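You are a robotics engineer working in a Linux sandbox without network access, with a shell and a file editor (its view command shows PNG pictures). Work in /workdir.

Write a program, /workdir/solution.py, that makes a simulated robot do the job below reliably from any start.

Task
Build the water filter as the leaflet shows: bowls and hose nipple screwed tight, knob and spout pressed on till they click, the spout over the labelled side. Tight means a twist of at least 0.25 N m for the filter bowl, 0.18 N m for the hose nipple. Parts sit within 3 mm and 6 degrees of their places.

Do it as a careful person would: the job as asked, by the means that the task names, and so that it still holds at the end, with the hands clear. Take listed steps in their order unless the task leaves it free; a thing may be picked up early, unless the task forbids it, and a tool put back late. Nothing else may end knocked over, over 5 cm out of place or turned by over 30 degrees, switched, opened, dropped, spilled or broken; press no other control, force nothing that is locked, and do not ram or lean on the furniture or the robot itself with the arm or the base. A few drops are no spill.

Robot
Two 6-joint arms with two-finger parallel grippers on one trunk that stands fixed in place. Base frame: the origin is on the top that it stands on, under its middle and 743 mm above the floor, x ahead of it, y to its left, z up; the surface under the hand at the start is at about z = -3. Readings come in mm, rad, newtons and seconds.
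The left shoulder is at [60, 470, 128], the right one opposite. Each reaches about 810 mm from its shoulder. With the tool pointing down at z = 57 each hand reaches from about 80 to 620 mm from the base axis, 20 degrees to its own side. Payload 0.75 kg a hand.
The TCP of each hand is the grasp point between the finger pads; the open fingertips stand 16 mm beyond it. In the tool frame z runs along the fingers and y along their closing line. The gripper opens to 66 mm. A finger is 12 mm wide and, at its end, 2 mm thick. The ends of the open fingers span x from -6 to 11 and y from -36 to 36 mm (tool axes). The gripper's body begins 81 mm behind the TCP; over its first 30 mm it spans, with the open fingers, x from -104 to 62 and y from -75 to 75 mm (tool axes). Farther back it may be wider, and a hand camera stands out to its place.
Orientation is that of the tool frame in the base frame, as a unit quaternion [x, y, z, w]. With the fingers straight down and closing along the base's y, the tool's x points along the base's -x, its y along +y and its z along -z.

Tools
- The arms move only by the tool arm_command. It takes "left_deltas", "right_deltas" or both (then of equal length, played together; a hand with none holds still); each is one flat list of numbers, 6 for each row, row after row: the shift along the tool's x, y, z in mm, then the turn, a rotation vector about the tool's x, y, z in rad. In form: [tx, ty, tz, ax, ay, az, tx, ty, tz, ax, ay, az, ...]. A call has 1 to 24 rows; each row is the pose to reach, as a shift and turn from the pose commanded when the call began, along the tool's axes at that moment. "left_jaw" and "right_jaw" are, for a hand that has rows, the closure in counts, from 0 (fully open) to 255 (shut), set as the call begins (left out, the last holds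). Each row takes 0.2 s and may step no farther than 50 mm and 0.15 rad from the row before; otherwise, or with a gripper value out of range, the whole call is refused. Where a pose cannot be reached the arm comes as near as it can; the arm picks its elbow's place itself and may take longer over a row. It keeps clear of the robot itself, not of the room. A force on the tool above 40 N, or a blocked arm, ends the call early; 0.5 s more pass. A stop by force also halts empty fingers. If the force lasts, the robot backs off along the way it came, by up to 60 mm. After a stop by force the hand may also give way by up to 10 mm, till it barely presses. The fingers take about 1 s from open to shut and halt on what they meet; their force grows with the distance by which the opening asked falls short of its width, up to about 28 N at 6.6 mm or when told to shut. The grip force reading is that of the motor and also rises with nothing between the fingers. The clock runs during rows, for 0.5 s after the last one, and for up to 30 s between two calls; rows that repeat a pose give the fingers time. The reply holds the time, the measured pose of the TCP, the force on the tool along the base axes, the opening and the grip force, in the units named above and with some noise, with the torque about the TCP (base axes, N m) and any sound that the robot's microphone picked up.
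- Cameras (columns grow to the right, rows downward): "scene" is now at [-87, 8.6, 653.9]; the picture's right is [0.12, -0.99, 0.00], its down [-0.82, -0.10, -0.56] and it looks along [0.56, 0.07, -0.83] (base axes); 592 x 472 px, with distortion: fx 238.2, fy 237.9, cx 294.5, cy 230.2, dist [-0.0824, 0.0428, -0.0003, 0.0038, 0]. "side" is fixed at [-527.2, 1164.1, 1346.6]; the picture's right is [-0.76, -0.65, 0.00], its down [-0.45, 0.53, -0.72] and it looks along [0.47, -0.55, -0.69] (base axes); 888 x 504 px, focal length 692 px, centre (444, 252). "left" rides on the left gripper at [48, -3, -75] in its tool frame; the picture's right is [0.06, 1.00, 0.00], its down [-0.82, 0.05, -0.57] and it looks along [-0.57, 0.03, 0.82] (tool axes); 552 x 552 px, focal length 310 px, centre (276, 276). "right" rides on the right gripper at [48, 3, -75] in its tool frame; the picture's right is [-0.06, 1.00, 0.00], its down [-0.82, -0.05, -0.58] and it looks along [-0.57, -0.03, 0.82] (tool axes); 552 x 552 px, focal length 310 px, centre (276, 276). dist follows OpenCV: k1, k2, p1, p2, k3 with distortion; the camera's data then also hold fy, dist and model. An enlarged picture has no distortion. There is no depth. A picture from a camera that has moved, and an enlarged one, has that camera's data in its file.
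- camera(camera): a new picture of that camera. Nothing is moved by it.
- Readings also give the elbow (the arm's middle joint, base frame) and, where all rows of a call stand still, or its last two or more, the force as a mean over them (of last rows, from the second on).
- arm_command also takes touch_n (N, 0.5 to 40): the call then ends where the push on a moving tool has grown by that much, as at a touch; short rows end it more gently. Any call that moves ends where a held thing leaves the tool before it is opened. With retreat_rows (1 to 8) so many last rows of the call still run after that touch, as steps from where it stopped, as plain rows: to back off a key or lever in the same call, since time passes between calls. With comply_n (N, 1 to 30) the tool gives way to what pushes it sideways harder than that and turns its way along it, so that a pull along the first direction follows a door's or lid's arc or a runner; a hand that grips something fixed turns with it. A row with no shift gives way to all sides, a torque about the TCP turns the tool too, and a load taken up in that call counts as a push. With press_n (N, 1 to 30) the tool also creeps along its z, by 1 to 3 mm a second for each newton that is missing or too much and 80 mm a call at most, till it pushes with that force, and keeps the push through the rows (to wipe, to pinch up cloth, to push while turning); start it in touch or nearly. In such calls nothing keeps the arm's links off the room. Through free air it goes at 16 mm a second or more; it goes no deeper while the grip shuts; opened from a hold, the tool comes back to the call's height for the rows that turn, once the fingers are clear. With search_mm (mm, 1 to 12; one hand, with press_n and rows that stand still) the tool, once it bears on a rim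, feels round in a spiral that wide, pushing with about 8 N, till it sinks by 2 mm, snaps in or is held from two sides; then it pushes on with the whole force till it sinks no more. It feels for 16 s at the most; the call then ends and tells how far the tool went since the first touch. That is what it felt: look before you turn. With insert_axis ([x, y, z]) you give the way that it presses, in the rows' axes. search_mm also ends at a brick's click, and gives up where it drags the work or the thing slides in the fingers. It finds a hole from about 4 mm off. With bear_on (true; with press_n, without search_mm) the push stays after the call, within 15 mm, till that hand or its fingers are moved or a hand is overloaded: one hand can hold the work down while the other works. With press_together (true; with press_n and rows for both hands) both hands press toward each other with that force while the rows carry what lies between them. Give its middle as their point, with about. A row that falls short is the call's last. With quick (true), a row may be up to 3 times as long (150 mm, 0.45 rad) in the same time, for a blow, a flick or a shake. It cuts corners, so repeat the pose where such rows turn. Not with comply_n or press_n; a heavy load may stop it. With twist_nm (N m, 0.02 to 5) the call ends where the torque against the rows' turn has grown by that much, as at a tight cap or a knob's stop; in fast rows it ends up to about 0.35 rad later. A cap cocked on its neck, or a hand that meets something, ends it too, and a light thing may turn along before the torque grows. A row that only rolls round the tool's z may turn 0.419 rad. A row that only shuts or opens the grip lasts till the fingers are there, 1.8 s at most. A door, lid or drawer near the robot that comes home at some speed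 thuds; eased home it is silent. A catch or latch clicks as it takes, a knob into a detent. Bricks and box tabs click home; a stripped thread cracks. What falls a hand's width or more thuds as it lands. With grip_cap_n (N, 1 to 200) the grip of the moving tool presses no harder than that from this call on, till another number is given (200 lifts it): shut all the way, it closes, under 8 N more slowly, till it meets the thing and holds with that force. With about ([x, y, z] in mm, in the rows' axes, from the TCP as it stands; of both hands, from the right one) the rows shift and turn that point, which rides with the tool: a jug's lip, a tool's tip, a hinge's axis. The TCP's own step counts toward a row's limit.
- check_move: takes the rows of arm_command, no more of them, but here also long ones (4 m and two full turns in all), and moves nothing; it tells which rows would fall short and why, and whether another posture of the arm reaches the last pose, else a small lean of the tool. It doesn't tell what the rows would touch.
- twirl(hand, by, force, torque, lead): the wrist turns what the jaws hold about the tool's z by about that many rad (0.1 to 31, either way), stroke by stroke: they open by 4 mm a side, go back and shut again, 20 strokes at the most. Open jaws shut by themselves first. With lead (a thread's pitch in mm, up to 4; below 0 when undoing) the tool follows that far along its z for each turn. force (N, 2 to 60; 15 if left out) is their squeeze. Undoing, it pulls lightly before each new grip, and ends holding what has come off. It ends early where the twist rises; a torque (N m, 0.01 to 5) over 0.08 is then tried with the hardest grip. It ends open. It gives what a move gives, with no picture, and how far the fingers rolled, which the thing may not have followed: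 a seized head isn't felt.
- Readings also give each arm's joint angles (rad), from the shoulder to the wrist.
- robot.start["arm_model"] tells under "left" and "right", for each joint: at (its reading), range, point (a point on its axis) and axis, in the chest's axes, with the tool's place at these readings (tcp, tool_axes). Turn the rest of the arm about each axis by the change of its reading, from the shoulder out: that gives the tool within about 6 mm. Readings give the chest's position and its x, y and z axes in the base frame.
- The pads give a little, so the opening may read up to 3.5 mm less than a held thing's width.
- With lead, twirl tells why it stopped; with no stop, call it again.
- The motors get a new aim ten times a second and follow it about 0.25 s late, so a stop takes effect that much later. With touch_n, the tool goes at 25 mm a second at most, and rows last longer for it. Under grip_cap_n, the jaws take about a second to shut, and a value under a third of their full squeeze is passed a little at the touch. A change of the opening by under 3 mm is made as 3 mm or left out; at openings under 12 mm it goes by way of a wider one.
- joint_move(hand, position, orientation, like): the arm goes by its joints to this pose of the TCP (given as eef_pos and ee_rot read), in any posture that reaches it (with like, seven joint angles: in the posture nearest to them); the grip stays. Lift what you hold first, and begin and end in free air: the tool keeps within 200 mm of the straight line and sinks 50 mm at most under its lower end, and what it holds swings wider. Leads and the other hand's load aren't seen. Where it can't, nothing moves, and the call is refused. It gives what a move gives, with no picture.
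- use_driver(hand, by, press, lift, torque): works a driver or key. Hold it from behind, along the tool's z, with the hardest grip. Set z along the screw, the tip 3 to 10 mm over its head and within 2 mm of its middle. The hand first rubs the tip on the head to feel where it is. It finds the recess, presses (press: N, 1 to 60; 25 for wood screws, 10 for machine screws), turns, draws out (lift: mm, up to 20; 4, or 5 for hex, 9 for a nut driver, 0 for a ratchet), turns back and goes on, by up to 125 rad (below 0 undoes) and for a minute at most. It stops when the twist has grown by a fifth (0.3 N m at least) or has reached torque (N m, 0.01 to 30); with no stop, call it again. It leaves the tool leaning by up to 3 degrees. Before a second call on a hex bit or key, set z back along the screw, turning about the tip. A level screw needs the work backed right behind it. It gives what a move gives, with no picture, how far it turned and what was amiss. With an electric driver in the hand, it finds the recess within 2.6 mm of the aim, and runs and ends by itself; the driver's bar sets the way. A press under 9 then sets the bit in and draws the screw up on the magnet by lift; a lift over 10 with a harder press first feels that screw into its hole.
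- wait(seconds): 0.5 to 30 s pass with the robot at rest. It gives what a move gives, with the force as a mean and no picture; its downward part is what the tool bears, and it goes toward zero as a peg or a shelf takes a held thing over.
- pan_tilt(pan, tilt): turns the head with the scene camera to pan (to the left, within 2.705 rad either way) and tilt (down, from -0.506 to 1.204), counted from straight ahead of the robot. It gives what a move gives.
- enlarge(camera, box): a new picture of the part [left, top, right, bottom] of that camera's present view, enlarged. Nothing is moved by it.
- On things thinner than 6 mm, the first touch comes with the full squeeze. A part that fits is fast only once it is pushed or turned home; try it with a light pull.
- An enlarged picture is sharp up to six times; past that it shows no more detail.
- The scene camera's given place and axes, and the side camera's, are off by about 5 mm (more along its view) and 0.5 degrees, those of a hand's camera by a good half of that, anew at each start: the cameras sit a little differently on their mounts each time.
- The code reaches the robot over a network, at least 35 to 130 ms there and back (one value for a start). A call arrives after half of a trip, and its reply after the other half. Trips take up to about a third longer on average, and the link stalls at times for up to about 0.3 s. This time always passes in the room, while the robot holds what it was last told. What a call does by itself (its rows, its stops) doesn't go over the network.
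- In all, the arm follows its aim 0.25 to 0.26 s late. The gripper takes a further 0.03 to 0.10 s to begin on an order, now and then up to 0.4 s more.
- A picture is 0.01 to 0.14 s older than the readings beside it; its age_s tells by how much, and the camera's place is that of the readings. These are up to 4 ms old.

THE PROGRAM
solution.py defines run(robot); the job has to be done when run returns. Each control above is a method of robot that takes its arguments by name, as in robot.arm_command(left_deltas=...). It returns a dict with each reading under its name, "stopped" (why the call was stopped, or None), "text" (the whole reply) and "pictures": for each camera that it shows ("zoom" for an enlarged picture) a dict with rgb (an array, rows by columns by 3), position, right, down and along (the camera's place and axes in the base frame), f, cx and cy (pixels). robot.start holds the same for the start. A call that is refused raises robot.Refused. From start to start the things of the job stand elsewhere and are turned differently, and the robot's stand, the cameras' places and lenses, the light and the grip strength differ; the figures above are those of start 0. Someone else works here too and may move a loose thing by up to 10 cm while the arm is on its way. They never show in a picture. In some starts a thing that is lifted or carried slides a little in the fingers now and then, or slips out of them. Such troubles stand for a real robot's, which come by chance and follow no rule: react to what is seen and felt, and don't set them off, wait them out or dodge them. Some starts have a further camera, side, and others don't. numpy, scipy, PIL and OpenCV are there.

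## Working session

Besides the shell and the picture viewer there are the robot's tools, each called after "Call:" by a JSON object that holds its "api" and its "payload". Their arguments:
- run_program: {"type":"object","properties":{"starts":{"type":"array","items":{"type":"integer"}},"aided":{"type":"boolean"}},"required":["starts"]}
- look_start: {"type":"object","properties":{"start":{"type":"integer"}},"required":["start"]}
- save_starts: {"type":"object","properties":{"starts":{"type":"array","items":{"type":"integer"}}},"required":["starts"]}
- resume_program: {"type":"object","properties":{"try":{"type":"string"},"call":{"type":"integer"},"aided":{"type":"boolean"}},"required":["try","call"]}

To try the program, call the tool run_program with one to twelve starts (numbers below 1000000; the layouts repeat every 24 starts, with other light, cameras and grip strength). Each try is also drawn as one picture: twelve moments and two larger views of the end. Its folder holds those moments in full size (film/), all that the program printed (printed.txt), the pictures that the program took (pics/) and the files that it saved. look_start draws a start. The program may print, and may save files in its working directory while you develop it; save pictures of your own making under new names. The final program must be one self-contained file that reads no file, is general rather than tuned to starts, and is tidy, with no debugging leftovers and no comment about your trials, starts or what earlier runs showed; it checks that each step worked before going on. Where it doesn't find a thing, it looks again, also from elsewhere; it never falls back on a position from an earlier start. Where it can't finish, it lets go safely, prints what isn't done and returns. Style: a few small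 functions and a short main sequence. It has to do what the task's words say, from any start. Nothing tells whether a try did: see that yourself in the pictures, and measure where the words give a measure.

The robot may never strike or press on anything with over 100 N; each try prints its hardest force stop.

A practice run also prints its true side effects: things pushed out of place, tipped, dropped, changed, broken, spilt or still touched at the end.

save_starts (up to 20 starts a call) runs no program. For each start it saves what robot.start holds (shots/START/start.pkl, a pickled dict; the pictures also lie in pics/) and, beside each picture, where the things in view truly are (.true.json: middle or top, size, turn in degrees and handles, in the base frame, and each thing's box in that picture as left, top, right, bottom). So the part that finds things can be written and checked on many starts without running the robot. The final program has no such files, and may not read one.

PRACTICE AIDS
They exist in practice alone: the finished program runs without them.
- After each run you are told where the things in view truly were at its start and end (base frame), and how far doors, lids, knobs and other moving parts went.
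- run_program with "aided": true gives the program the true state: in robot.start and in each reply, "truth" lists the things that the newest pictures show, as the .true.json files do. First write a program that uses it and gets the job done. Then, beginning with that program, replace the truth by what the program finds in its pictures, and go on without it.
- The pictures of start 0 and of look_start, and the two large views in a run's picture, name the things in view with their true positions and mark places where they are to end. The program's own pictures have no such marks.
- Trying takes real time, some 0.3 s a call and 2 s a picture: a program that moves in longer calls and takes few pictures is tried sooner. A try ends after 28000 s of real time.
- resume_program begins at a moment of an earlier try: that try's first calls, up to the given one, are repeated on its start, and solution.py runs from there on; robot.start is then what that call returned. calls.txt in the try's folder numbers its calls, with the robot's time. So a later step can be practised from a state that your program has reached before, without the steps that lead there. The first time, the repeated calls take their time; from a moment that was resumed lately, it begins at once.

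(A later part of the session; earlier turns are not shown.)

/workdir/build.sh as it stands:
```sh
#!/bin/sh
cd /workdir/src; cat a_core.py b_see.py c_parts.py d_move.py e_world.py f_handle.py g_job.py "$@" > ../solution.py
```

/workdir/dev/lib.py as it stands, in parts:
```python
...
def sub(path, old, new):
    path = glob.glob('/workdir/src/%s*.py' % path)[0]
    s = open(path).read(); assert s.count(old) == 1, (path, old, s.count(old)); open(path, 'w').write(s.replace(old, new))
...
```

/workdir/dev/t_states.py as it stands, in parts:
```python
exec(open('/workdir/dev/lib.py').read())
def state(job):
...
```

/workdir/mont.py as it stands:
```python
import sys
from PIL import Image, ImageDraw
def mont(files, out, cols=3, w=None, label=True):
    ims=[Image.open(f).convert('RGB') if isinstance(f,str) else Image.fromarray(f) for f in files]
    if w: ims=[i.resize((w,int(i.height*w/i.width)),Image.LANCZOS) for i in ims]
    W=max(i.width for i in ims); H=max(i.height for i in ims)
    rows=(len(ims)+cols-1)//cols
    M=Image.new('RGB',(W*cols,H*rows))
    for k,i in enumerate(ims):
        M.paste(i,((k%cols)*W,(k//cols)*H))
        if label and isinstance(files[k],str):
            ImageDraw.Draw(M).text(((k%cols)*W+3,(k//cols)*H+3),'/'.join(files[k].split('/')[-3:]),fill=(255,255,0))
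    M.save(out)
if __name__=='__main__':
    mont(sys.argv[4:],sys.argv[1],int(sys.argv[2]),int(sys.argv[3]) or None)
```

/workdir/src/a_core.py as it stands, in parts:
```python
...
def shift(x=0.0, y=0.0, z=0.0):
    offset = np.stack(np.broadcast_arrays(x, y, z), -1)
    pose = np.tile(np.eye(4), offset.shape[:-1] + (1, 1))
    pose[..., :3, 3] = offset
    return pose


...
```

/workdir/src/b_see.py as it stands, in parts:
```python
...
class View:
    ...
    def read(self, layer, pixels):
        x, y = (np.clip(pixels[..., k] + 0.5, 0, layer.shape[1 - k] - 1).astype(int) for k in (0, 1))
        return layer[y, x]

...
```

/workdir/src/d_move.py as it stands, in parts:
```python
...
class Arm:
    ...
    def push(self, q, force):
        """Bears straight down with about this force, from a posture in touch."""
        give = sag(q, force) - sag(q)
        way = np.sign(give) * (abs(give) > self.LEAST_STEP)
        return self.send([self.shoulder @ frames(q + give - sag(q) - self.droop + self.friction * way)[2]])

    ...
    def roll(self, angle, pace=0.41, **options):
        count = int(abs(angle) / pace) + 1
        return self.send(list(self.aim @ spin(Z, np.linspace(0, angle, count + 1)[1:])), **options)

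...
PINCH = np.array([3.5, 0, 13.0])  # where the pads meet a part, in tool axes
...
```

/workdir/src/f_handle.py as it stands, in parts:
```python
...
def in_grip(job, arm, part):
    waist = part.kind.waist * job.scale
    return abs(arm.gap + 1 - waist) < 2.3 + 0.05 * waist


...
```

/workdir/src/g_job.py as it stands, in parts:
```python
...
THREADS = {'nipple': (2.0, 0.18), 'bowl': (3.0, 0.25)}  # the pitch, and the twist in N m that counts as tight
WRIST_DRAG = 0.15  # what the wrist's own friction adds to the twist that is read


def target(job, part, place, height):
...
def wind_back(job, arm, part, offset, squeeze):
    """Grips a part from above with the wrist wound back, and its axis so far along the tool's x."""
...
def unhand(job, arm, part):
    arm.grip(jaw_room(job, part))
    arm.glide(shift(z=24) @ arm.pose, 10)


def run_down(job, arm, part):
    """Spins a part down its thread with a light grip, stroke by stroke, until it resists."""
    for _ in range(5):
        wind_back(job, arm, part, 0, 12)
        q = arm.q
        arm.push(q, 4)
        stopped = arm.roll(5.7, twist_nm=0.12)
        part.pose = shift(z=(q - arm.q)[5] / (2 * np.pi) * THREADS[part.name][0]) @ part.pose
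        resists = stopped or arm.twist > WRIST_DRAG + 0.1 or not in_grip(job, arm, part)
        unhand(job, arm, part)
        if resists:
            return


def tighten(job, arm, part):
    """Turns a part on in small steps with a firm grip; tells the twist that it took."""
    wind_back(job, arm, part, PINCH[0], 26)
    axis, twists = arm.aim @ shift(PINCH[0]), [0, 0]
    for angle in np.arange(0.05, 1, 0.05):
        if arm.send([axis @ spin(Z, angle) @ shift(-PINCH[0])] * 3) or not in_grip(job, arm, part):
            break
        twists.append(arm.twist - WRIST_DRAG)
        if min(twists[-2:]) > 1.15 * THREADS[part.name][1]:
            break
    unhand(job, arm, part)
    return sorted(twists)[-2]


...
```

```bash
cd /workdir && cat lg; for s in 48 50 51 52 55 56; do echo == $s; ./lg 021_start$s 'tightened|rolled|NEWS' 200 | head -22; done
```

```text
#!/bin/sh
# lg RUN [grep-pattern]
grep -v "^  File\|^    \|^Traceback" /workdir/runs/$1/log.txt | sed -e "s/ the commanded pose is now the measured one.*//" -e 's/  */ /g' -e 's/\[ /[/g' | grep -E "${2:-.}" | cut -c1-${3:-170}
== 48
[115 276s] rolled 5.69 z 41.0 F [0.0, -1.1, 0.7] M [-0.04, -0.08, 0.14] 30.4
[123 296s] rolled 5.69 z 39.7 F [3.6, -1.7, -0.3] M [0.12, 0.02, 0.09] 30.7
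[132 317s] rolled 5.69 z 38.6 F [2.4, -1.9, 2.8] M [0.21, -0.02, 0.08] 30.9
[140 334s] NEWS ['roll', 'run_down', 'screw', 'fasten'] stopped in row 6 (left hand): the torque grew by the amount asked;
[140 334s] rolled 2.06 z 33.0 F [-1.3, -0.3, 1.0] M [0.06, 0.05, -0.13] 27.3
[161 370s] tightened nipple 0.21 0.36/31 0.33/31 0.30/31 0.24/31 0.36/31 0.38/30
[505 915s] rolled 5.68 z 154.7 F [1.8, -3.3, 3.9] M [0.05, 0.09, 0.15] 40.0
[516 938s] rolled 5.68 z 153.2 F [3.8, -3.8, 2.7] M [0.06, 0.03, 0.14] 39.8
[524 954s] NEWS ['roll', 'run_down', 'screw', 'fasten'] stopped in row 6 (left hand): the torque grew by the amount asked;
[524 954s] rolled 1.57 z 152.1 F [0.6, 0.5, 1.1] M [0.03, 0.03, -0.13] 39.8
[545 984s] tightened bowl 0.46 0.15/39 0.18/39 0.26/39 0.61/39 0.79/39
[607 1086s] rolled 5.69 z 156.1 F [0.8, -0.8, 2.2] M [-0.03, 0.14, 0.1] 39.8
[617 1108s] rolled 5.69 z 154.8 F [0.2, 1.0, 2.1] M [-0.17, 0.09, 0.12] 39.5
[625 1125s] NEWS ['roll', 'run_down', 'screw', 'fasten'] stopped in row 6 (left hand): the torque grew by the amount asked;
[625 1125s] rolled 1.88 z 152.2 F [1.5, -2.3, 2.0] M [0.32, 0.0, -0.18] 39.8
[642 1149s] tightened bowl 0.52 0.33/40 0.67/40 0.79/40
[707 1254s] rolled 5.69 z 159.1 F [-7.1, 13.8, -0.2] M [-0.23, 0.04, 0.14] 39.3
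[715 1273s] rolled 5.69 z 155.2 F [1.9, -4.1, 6.1] M [-0.13, 0.1, 0.15] 39.5
[722 1288s] NEWS ['roll', 'run_down', 'screw', 'fasten'] stopped in row 7 (left hand): the torque grew by the amount asked;
[722 1288s] rolled 1.97 z 153.1 F [-2.4, 5.7, 0.1] M [-0.01, -0.02, -0.15] 39.8
[747 1322s] tightened bowl 0.44 0.13/39 0.15/39 0.18/39 0.20/39 0.37/39 0.73/39 0.59/39
[793 1392s] NEWS ['push', 'press_home', 'press', 'fasten'] None ['heard: snap']
== 50
[120 330s] rolled 5.68 z 45.7 F [1.3, -1.9, 3.4] M [-0.21, 0.09, 0.12] 27.9
[128 348s] rolled 5.69 z 42.8 F [-0.3, 1.7, 2.2] M [-0.1, -0.12, 0.05] 28.2
[135 366s] rolled 5.69 z 40.7 F [-1.5, 2.5, 3.1] M [-0.14, -0.01, 0.15] 28.5
[143 386s] rolled 5.69 z 40.2 F [0.9, -1.3, 1.3] M [0.03, 0.0, 0.29] 28.8
[165 420s] tightened nipple 0.23 0.32/28 0.38/28 0.28/29 0.25/28 0.19/28 0.28/28 0.09/28 0.19/28 0.32/28 0.38/28 0.48/28
[597 1110s] rolled 5.69 z 156.0 F [2.1, -6.2, 11.5] M [0.1, 0.08, 0.14] 37.0
[605 1130s] rolled 5.69 z 153.8 F [-3.9, 8.7, -0.3] M [-0.13, -0.08, 0.12] 37.0
[616 1150s] NEWS ['roll', 'run_down', 'screw', 'fasten'] stopped in row 10 (left hand): the torque grew by the amount asked;
[616 1150s] rolled 3.15 z 154.0 F [4.2, -9.3, 3.0] M [0.09, 0.02, -0.31] 37.4
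[632 1174s] tightened bowl 0.43 0.43/36 0.58/36 0.60/36
[682 1261s] rolled 5.69 z 157.8 F [2.4, 3.0, 3.4] M [0.0, 0.03, 0.16] 36.6
[691 1280s] rolled 5.68 z 155.2 F [-1.2, -3.0, 0.6] M [-0.03, 0.08, 0.13] 36.6
[700 1300s] NEWS ['roll', 'run_down', 'screw', 'fasten'] stopped in row 10 (right hand): the torque grew by the amount asked;
[700 1300s] rolled 3.26 z 154.9 F [0.5, 0.8, 0.6] M [-0.05, 0.05, -0.3] 36.8
[715 1322s] tightened bowl 0.63 0.78/36 0.85/36
[765 1409s] rolled 5.70 z 159.8 F [0.6, 1.3, 2.3] M [0.03, 0.13, 0.15] 36.1
[773 1429s] rolled 5.69 z 154.2 F [3.0, 2.1, 3.7] M [0.08, 0.1, 0.15] 36.8
[780 1446s] NEWS ['roll', 'run_down', 'screw', 'fasten'] stopped in row 10 (right hand): the torque grew by the amount asked;
[780 1446s] rolled 3.30 z 151.9 F [1.0, 2.1, 1.8] M [-0.01, 0.04, -0.33] 37.0
[794 1466s] tightened bowl 0.33 0.48/36 0.69/36
[837 1531s] NEWS ['push', 'press_home', 'press', 'fasten'] None ['heard: snap']
[874 1586s] NEWS ['push', 'press_home', 'press_spout', 'fasten'] None ['heard: snap']
== 51
[118 332s] rolled 5.69 z 41.7 F [3.3, -2.1, 3.0] M [0.02, 0.09, 0.14] 30.5
[126 353s] rolled 5.68 z 39.5 F [2.2, -2.2, 1.3] M [0.0, 0.01, 0.07] 30.5
[135 373s] rolled 5.68 z 39.2 F [3.1, -2.2, -1.2] M [-0.01, 0.15, 0.13] 30.2
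[143 389s] NEWS ['roll', 'run_down', 'screw', 'fasten'] stopped in row 7 (left hand): the torque grew by the amount asked;
[143 389s] rolled 2.34 z 37.6 F [-2.9, 1.5, 0.0] M [-0.06, -0.09, -0.18] 28.8
[163 417s] tightened nipple 0.22 0.36/30 0.34/30 0.26/30 0.20/30 0.14/30 0.24/30 0.37/29 0.46/29
[512 962s] rolled 5.69 z 157.7 F [-0.9, 0.5, 2.5] M [-0.19, -0.03, 0.14] 38.6
[519 982s] rolled 5.69 z 152.6 F [2.8, -3.9, 6.1] M [0.09, 0.08, 0.11] 38.9
[528 999s] NEWS ['roll', 'run_down', 'screw', 'fasten'] stopped in row 7 (left hand): the torque grew by the amount asked;
[528 999s] rolled 2.01 z 152.3 F [2.3, -1.2, 1.6] M [0.12, 0.0, -0.06] 38.9
[549 1030s] tightened bowl 0.29 0.14/39 0.12/39 0.16/39 0.11/39 0.11/39 0.19/39 0.44/39 0.75/39
[624 1150s] rolled 5.69 z 158.3 F [-0.9, 0.5, 1.1] M [-0.01, 0.03, 0.11] 38.6
[633 1169s] rolled 5.69 z 154.7 F [0.5, -0.8, 2.7] M [-0.17, 0.03, 0.09] 38.6
[643 1188s] NEWS ['roll', 'run_down', 'screw', 'fasten'] stopped in row 6 (left hand): the torque grew by the amount asked;
[643 1188s] rolled 1.81 z 154.2 F [-1.5, 2.5, 0.0] M [-0.01, -0.07, -0.27] 38.6
[658 1210s] tightened bowl 0.46 0.70/38 0.61/38
[706 1295s] rolled 5.69 z 158.1 F [4.3, -9.6, 7.8] M [-0.05, 0.09, 0.1] 38.6
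[714 1313s] rolled 5.69 z 155.1 F [0.8, -4.2, 3.8] M [-0.15, -0.03, 0.11] 38.6
[723 1331s] NEWS ['roll', 'run_down', 'screw', 'fasten'] stopped in row 7 (left hand): the torque grew by the amount asked;
[723 1331s] rolled 2.14 z 152.9 F [3.3, -7.0, 3.2] M [0.29, 0.0, -0.17] 38.9
[744 1360s] tightened bowl 0.42 0.25/38 0.57/38 0.74/38
[796 1440s] NEWS ['push', 'press_home', 'press', 'fasten'] None ['heard: snap']
== 52
[115 318s] rolled 5.69 z 41.7 F [4.1, -3.6, 2.0] M [-0.02, 0.12, 0.18] 30.7
[122 338s] rolled 5.69 z 40.0 F [4.3, -1.9, 1.6] M [-0.08, 0.05, 0.16] 31.0
[129 356s] rolled 5.69 z 38.4 F [1.4, -1.4, 1.5] M [-0.23, -0.08, 0.12] 31.3
[138 376s] NEWS ['roll', 'run_down', 'screw', 'fasten'] stopped in row 14 (left hand): the torque grew by the amount asked;
[138 376s] rolled 5.69 z 38.0 F [-1.0, 0.8, -0.1] M [-0.13, -0.02, -0.03] 30.7
[152 399s] tightened nipple 0.31 0.46/31 0.50/31
[491 944s] rolled 5.69 z 154.7 F [0.9, -1.9, 3.6] M [0.28, -0.2, 0.13] 40.6
[498 963s] rolled 5.69 z 153.4 F [-0.6, -0.2, 4.3] M [0.18, 0.02, 0.14] 40.0
[506 980s] NEWS ['roll', 'run_down', 'screw', 'fasten'] stopped in row 4 (left hand): the torque grew by the amount asked;
[506 980s] rolled 1.24 z 152.4 F [1.3, -1.3, 2.5] M [0.28, 0.11, -0.16] 40.3
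[523 1005s] tightened bowl 0.64 0.23/40 0.40/40 0.79/40 0.83/40
[591 1117s] rolled 5.68 z 155.2 F [-0.8, 0.5, 2.0] M [0.18, -0.19, 0.13] 40.6
[598 1134s] rolled 5.68 z 154.3 F [1.3, -1.6, 2.9] M [0.3, -0.21, 0.09] 40.0
[606 1151s] NEWS ['roll', 'run_down', 'screw', 'fasten'] stopped in row 5 (left hand): the torque grew by the amount asked;
[606 1151s] rolled 1.56 z 153.9 F [-0.1, -1.5, 2.0] M [0.19, 0.02, -0.14] 40.0
[624 1177s] tightened bowl 0.59 0.21/39 0.35/39 0.74/39 0.80/39
[685 1284s] rolled 5.69 z 157.8 F [5.3, -10.9, 11.2] M [0.29, -0.11, 0.15] 39.7
[692 1302s] rolled 5.69 z 154.1 F [3.8, -9.7, 11.3] M [0.22, -0.21, 0.15] 39.7
[701 1320s] NEWS ['roll', 'run_down', 'screw', 'fasten'] stopped in row 5 (left hand): the torque grew by the amount asked;
[701 1320s] rolled 1.27 z 156.9 F [4.4, -7.3, 5.5] M [0.47, 0.12, -0.16] 39.1
[722 1350s] tightened bowl 0.49 0.14/39 0.13/39 0.12/39 0.24/39 0.64/39 0.72/39
[763 1413s] NEWS ['push', 'press_home', 'press', 'fasten'] None ['heard: snap']
== 55
[118 321s] rolled 5.70 z 45.0 F [2.3, -3.7, 2.6] M [-0.05, 0.03, 0.07] 28.9
[125 338s] rolled 5.69 z 42.6 F [1.3, -3.1, 5.4] M [-0.08, 0.12, 0.09] 28.9
[133 357s] rolled 5.68 z 40.7 F [-0.1, 0.4, 1.1] M [-0.18, -0.11, 0.15] 29.3
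[140 375s] NEWS ['roll', 'run_down', 'screw', 'fasten'] stopped in row 13 (left hand): the held thing left the tool;
[140 375s] rolled 5.16 z 40.0 F [0.2, -1.7, -0.2] M [0.02, 0.04, 0.08] 0.4
[162 422s] tightened nipple 0.23 0.30/29 0.34/29 0.32/29 0.24/28 0.20/28 0.38/28 0.46/28
[560 1054s] rolled 5.68 z 156.7 F [1.0, -0.2, 1.8] M [0.05, -0.04, 0.1] 37.6
[569 1076s] rolled 5.69 z 156.5 F [0.8, -1.6, 2.5] M [-0.23, 0.0, 0.16] 36.9
[579 1096s] NEWS ['roll', 'run_down', 'screw', 'fasten'] stopped in row 8 (left hand): the torque grew by the amount asked;
[579 1096s] rolled 2.26 z 153.7 F [1.2, -0.3, 2.6] M [0.39, -0.01, -0.15] 37.2
[599 1125s] tightened bowl 0.35 0.17/37 0.21/37 0.50/37 0.57/36
[658 1224s] rolled 5.69 z 157.0 F [2.1, -3.2, 4.4] M [0.05, 0.01, 0.15] 37.2
[666 1243s] rolled 5.69 z 155.3 F [2.3, -2.7, 4.9] M [-0.07, 0.16, 0.09] 37.2
[673 1259s] NEWS ['roll', 'run_down', 'screw', 'fasten'] stopped in row 7 (left hand): the torque grew by the amount asked;
[673 1259s] rolled 2.01 z 153.4 F [-1.5, 3.9, -0.8] M [-0.08, -0.09, -0.47] 37.6
[689 1282s] tightened bowl 0.52 0.68/37 0.67/37
[749 1379s] rolled 5.68 z 159.0 F [-3.1, 3.7, 1.2] M [-0.24, -0.03, 0.12] 37.2
[756 1398s] rolled 5.69 z 154.2 F [3.4, -6.1, 7.6] M [0.06, 0.06, 0.13] 37.2
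[764 1416s] NEWS ['roll', 'run_down', 'screw', 'fasten'] stopped in row 7 (left hand): the torque grew by the amount asked;
[764 1416s] rolled 2.35 z 157.7 F [-3.1, 6.6, -0.5] M [-0.06, -0.05, -0.33] 36.9
[780 1440s] tightened bowl 0.46 0.70/36 0.61/36
[822 1502s] NEWS ['push', 'press_home', 'press', 'fasten'] None ['heard: snap']
== 56
[114 325s] rolled 5.69 z 43.4 F [2.3, -2.1, 1.8] M [-0.14, -0.07, 0.09] 27.6
[121 342s] rolled 5.69 z 40.3 F [3.0, -4.5, 0.8] M [-0.02, 0.04, 0.17] 27.9
[128 362s] NEWS ['roll', 'run_down', 'screw', 'fasten'] stopped in row 14 (left hand): the held thing left the tool;
[128 362s] rolled 5.69 z 40.3 F [1.5, -3.6, -1.7] M [-0.17, 0.05, 0.11] 7.8
[155 415s] tightened nipple 0.24 0.13/28 0.23/28 0.24/28 0.25/27 0.29/27 0.31/27 0.36/27 0.21/27 0.39/27 0.26/28 0.37/28 0.41/28
[521 985s] rolled 5.68 z 160.0 F [-0.2, -1.3, 1.2] M [0.05, 0.02, 0.16] 35.3
[529 1004s] rolled 5.69 z 157.6 F [0.5, -2.2, 1.6] M [0.06, -0.08, 0.18] 35.3
[536 1021s] NEWS ['roll', 'run_down', 'screw', 'fasten'] stopped in row 12 (left hand): the torque grew by the amount asked;
[536 1021s] rolled 4.47 z 153.5 F [2.0, 0.4, 0.6] M [-0.05, -0.06, -0.3] 36.0
[550 1043s] tightened bowl 0.55 0.70/35 0.70/35
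[601 1134s] rolled 5.69 z 159.0 F [1.6, -2.2, 6.7] M [0.05, 0.09, 0.18] 35.6
[609 1153s] rolled 5.69 z 157.1 F [0.5, -2.7, 4.0] M [0.1, 0.0, 0.17] 35.3
[617 1172s] NEWS ['roll', 'run_down', 'screw', 'fasten'] stopped in row 11 (left hand): the torque grew by the amount asked;
[617 1172s] rolled 4.24 z 153.7 F [-0.9, 0.9, -2.9] M [-0.01, -0.03, -0.25] 36.0
[633 1195s] tightened bowl 0.30 0.45/35 0.49/35
[689 1288s] rolled 5.69 z 158.9 F [0.4, -4.5, 6.6] M [-0.09, -0.09, 0.12] 35.6
[701 1312s] rolled 5.70 z 157.1 F [0.7, -3.1, 4.1] M [0.15, 0.02, 0.17] 35.3
[710 1332s] NEWS ['roll', 'run_down', 'screw', 'fasten'] stopped in row 12 (left hand): the torque grew by the amount asked;
[710 1332s] rolled 4.44 z 154.6 F [2.1, 1.1, 0.7] M [-0.1, -0.01, -0.33] 35.6
[725 1354s] tightened bowl 0.41 0.65/35 0.56/35
[766 1418s] NEWS ['push', 'press_home', 'press', 'fasten'] None ['heard: snap']
[805 1470s] NEWS ['push', 'press_home', 'press_spout', 'fasten'] None ['heard: snap']
```

```bash
cd /workdir && cat > tmp/ed.py <<'EOF'
exec(open('dev/lib.py').read())
sub('g_', '''        wind_back(job, arm, part, 0, 12)
        q = arm.q
        arm.push(q, 4)
        stopped = arm.roll(5.7, twist_nm=0.12)
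        part.pose = shift(z=(q - arm.q)[5] / (2 * np.pi) * THREADS[part.name][0]) @ part.pose
        resists = stopped or arm.twist > WRIST_DRAG + 0.1 or not in_grip(job, arm, part)
        unhand(job, arm, part)
''', '''        wind_back(job, arm, part, 0, 16)
        q = arm.q
        arm.push(q, 4)
        resists = any(arm.roll(2.85, 0.12, twist_nm=0.12) or arm.twist > WRIST_DRAG + 0.1
                      or not in_grip(job, arm, part) for _ in range(2))
        part.pose = shift(z=(q - arm.q)[5] / (2 * np.pi) * THREADS[part.name][0]) @ part.pose
        unhand(job, arm, part)
''')
sub('g_', '''    axis, twists = arm.aim @ shift(PINCH[0]), [0, 0]
''', '''    axis, twists, twist = arm.aim @ shift(PINCH[0]), [0], 0
''')
sub('g_', '''        twists.append(arm.twist - WRIST_DRAG)
        if min(twists[-2:]) > 1.15 * THREADS[part.name][1]:
            break
    unhand(job, arm, part)
    return sorted(twists)[-2]
''', '''        twists = sorted([*twists, arm.twist - WRIST_DRAG])
        twist = max(twists[-2] - TWIST_NOISE, twists[-1] - 4 * TWIST_NOISE)
        if twist > THREADS[part.name][1] + 0.06:
            break
    unhand(job, arm, part)
    return twist
''')
sub('g_', '''tells the twist that it took.''', '''tells the twist that it surely took.''')
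sub('g_', '''WRIST_DRAG = 0.15  # what the wrist's own friction adds to the twist that is read
''', '''WRIST_DRAG = 0.15  # what the wrist's own friction adds to the twist that is read
TWIST_NOISE = 0.03
''')
EOF
python tmp/ed.py && ./build.sh && python dev/lint.py && cat dev/lib.py && cat dev/t_states.py && (time python dev/t_states.py 27) 2>&1 | tail -30
```

```text
unused {'_', 'X'}
unused methods []
1789 lines; longer than 120: [334, 699, 1017, 1149, 1175, 1288, 1553]
import os; os.environ['OMP_NUM_THREADS']='1'; os.environ['OPENBLAS_NUM_THREADS']='1'
import pickle, sys, re, glob, time, numpy as np
sys.path.insert(0,'/workdir')
for _f in sorted(glob.glob('/workdir/src/[a-w]_*.py')): exec(compile(open(_f).read(), _f, 'exec'))
np.set_printoptions(precision=2, suppress=True, linewidth=200)
from mont import mont
class FakeRobot:
    class Refused(Exception): pass
    start = pickle.load(open('/workdir/shots/0/start.pkl','rb'))
def restore(job, st):
    job.head, job.scale, job.rack, job.stand, job.scene_pose = (st[k] for k in ('head','scale','rack','stand','scene_pose'))
    for a,e,b,g in zip(job.arms, st['errors'], st['brackets'], st['gains']): a.errors, a.bracket, a.camera.gain = e, b, g
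    for p,(pose,fitted) in zip(job.parts, st['parts']): p.pose, p.fitted, p.lost = pose, fitted, pose is None
    return job
def load(run): return pickle.load(open(glob.glob('/workdir/runs/%s/log.pkl' % run)[0],'rb'))
def sub(path, old, new):
    path = glob.glob('/workdir/src/%s*.py' % path)[0]
    s = open(path).read(); assert s.count(old) == 1, (path, old, s.count(old)); open(path, 'w').write(s.replace(old, new))
def view_of(D, entry, scale):
    k, pose, blockers = entry; d = D['views'][k]
    v = View(dict(d, rgb=np.zeros((8,8,3))), pose); v.rgb = cv2.imdecode(d['jpg'], 1).astype(np.float32) / .8; v.clear = cv2.imdecode(d['clear'], 0)
    v.blockers = [(Shape(PIECES[f], '', scale), p) for f, p in blockers]; return v
def draw(v,S,p,size=300,half=None,dots=True):
    P,_=v.outline(S,p); uv=v.project(apply(p,P if len(P) else S.core)); lo,hi=uv.min(0),uv.max(0); m=(lo+hi)/2; h=half or (hi-lo).max()*.7; k=size/2/h
    im=cv2.warpAffine(np.clip(v.rgb,0,255).astype(np.uint8),np.array([[k,0,size/2-m[0]*k],[0,k,size/2-m[1]*k]]),(size,size))
    for u,c in zip((uv-m)*k+size/2,v.read(v.clear,uv)) if dots else (): cv2.circle(im,tuple(np.round(u*16).astype(int)),14,(0,255,0) if c else (255,0,255),-1,cv2.LINE_AA,4)
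    return im
def shape_of(f): return Shape(PIECES[f['form']], f['colour'], f['scale'])
def label(im, text): cv2.putText(im, text, (3, 12), 0, .4, (0,0,0), 3); cv2.putText(im, text, (3, 12), 0, .4, (255,255,0), 1); return im
def sheet(ims, out='/workdir/tmp/s.png', cols=5):
    ims = list(ims); ims += [np.zeros_like(ims[0])] * (-len(ims) % cols if len(ims) > cols else 0)
    cv2.imwrite(out, np.vstack([np.hstack(ims[i:i+cols]) for i in range(0, len(ims), cols)])[..., ::-1])
TN = {'sieve':'sieve','nipple':'nipple','seal':'seal','cartridge':'cartridge','plug':'plug','bowl':'bowl','knob':'knob','spout':'spout'}
HT = {k.form: k.height for k in KINDS.values()}
def chosen(D):
    out = []
    for n in sorted({f['n'] for f in D['fits'] if 'best_fit' in f['by']}):
        f = max((f for f in D['fits'] if f['n'] == n and 'best_fit' in f['by']), key=lambda f: (f.get('chosen', 0), f.get('score', 0)))
        f['what'] = next(b for b in f['by'][f['by'].index('best_fit') + 1:] if b not in ('examine', 'check_place', '<genexpr>', '<listcomp>')); f['first'] = next(g for g in D['fits'] if g['n'] == n and 'best_fit' in g['by'])
        c = next(c for c in D['calls'] if c['n'] == n); f['mid'] = origin(f['pose'] @ shift(z=HT[f['form']] * f['scale'] / 2))
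        T = [t for t in c['r'].get('truth') or [] if f['form'] in t['name']]
        f['truth'] = min(T, key=lambda t: norm(t['centre'] - f['mid'])) if T else None
        out.append(f)
    return out
def true_frame(F):
    A = np.array([f['mid'] for f in F if f['truth'] and f['what'] != 'check_hold' and f['form'] != 'spout']); B = np.array([f['truth']['centre'] for f in F if f['truth'] and f['what'] != 'check_hold' and f['form'] != 'spout'])
    c = A.mean(0); x = solve(lambda x: (apply(shift(*c) @ to_pose(x * [20,20,20,.004,.004,.01]) @ shift(*-c), B) - A).ravel() / .5, np.zeros(6), 100, 3)
    x = solve(lambda x: (apply(shift(*c) @ to_pose(x * [20,20,20,.004,.004,.01]) @ shift(*-c), B) - A).ravel() / .5, x, 2, 5)
    return shift(*c) @ to_pose(x * [20,20,20,.004,.004,.01]) @ shift(*-c)
exec(open('/workdir/dev/lib.py').read())
def state(job):
    return dict(head=job.head, scale=job.scale, rack=job.rack, stand=job.stand, scene_pose=job.scene_pose, errors=[a.errors for a in job.arms], brackets=[a.bracket for a in job.arms], gains=[a.camera.gain for a in job.arms] + [job.scene.gain], parts=[(p.pose, p.fitted) for p in job.parts])
for n in map(int, sys.argv[1:]):
    D=pickle.load(open(f'/workdir/runs/014_start{n}/tiles.pkl','rb')); V=[View(p,camera_pose(p)) for p,t in D[:8]]
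    job=Job(FakeRobot); job.scene=Camera(job.link,'scene',D[0][0]); job.scene_pose=V[0].pose
    table_views=lambda job: [View(dict(p,rgb=p['rgb']*job.scene.gain),job.scene_pose) for p,t in D[:8]]; del V; find_head(job); survey(job); V=table_views(job)
    pickle.dump(state(job),open(f'/workdir/tmp/state{n}.pkl','wb'))
    print(n,[p.name for p in job.parts if p.pose is None], job.rack is not None, 'spout z', job.parts[-1].pose[2,3]-job.table, flush=True)
27 [] True spout z 19.520459985546005

real	0m16.165s
user	0m15.838s
sys	0m0.203s
```

```bash
cd /workdir && ./build.sh z_dev.py && free -m && df -h /workdir | tail -1 && du -sh runs
```

```text
               total        used        free      shared  buff/cache   available
Mem:            3984         348        3330          13         538        3636
Swap:              0           0           0
/dev/vda        252G  4.3G   77G   6% /
2.9G	runs
```

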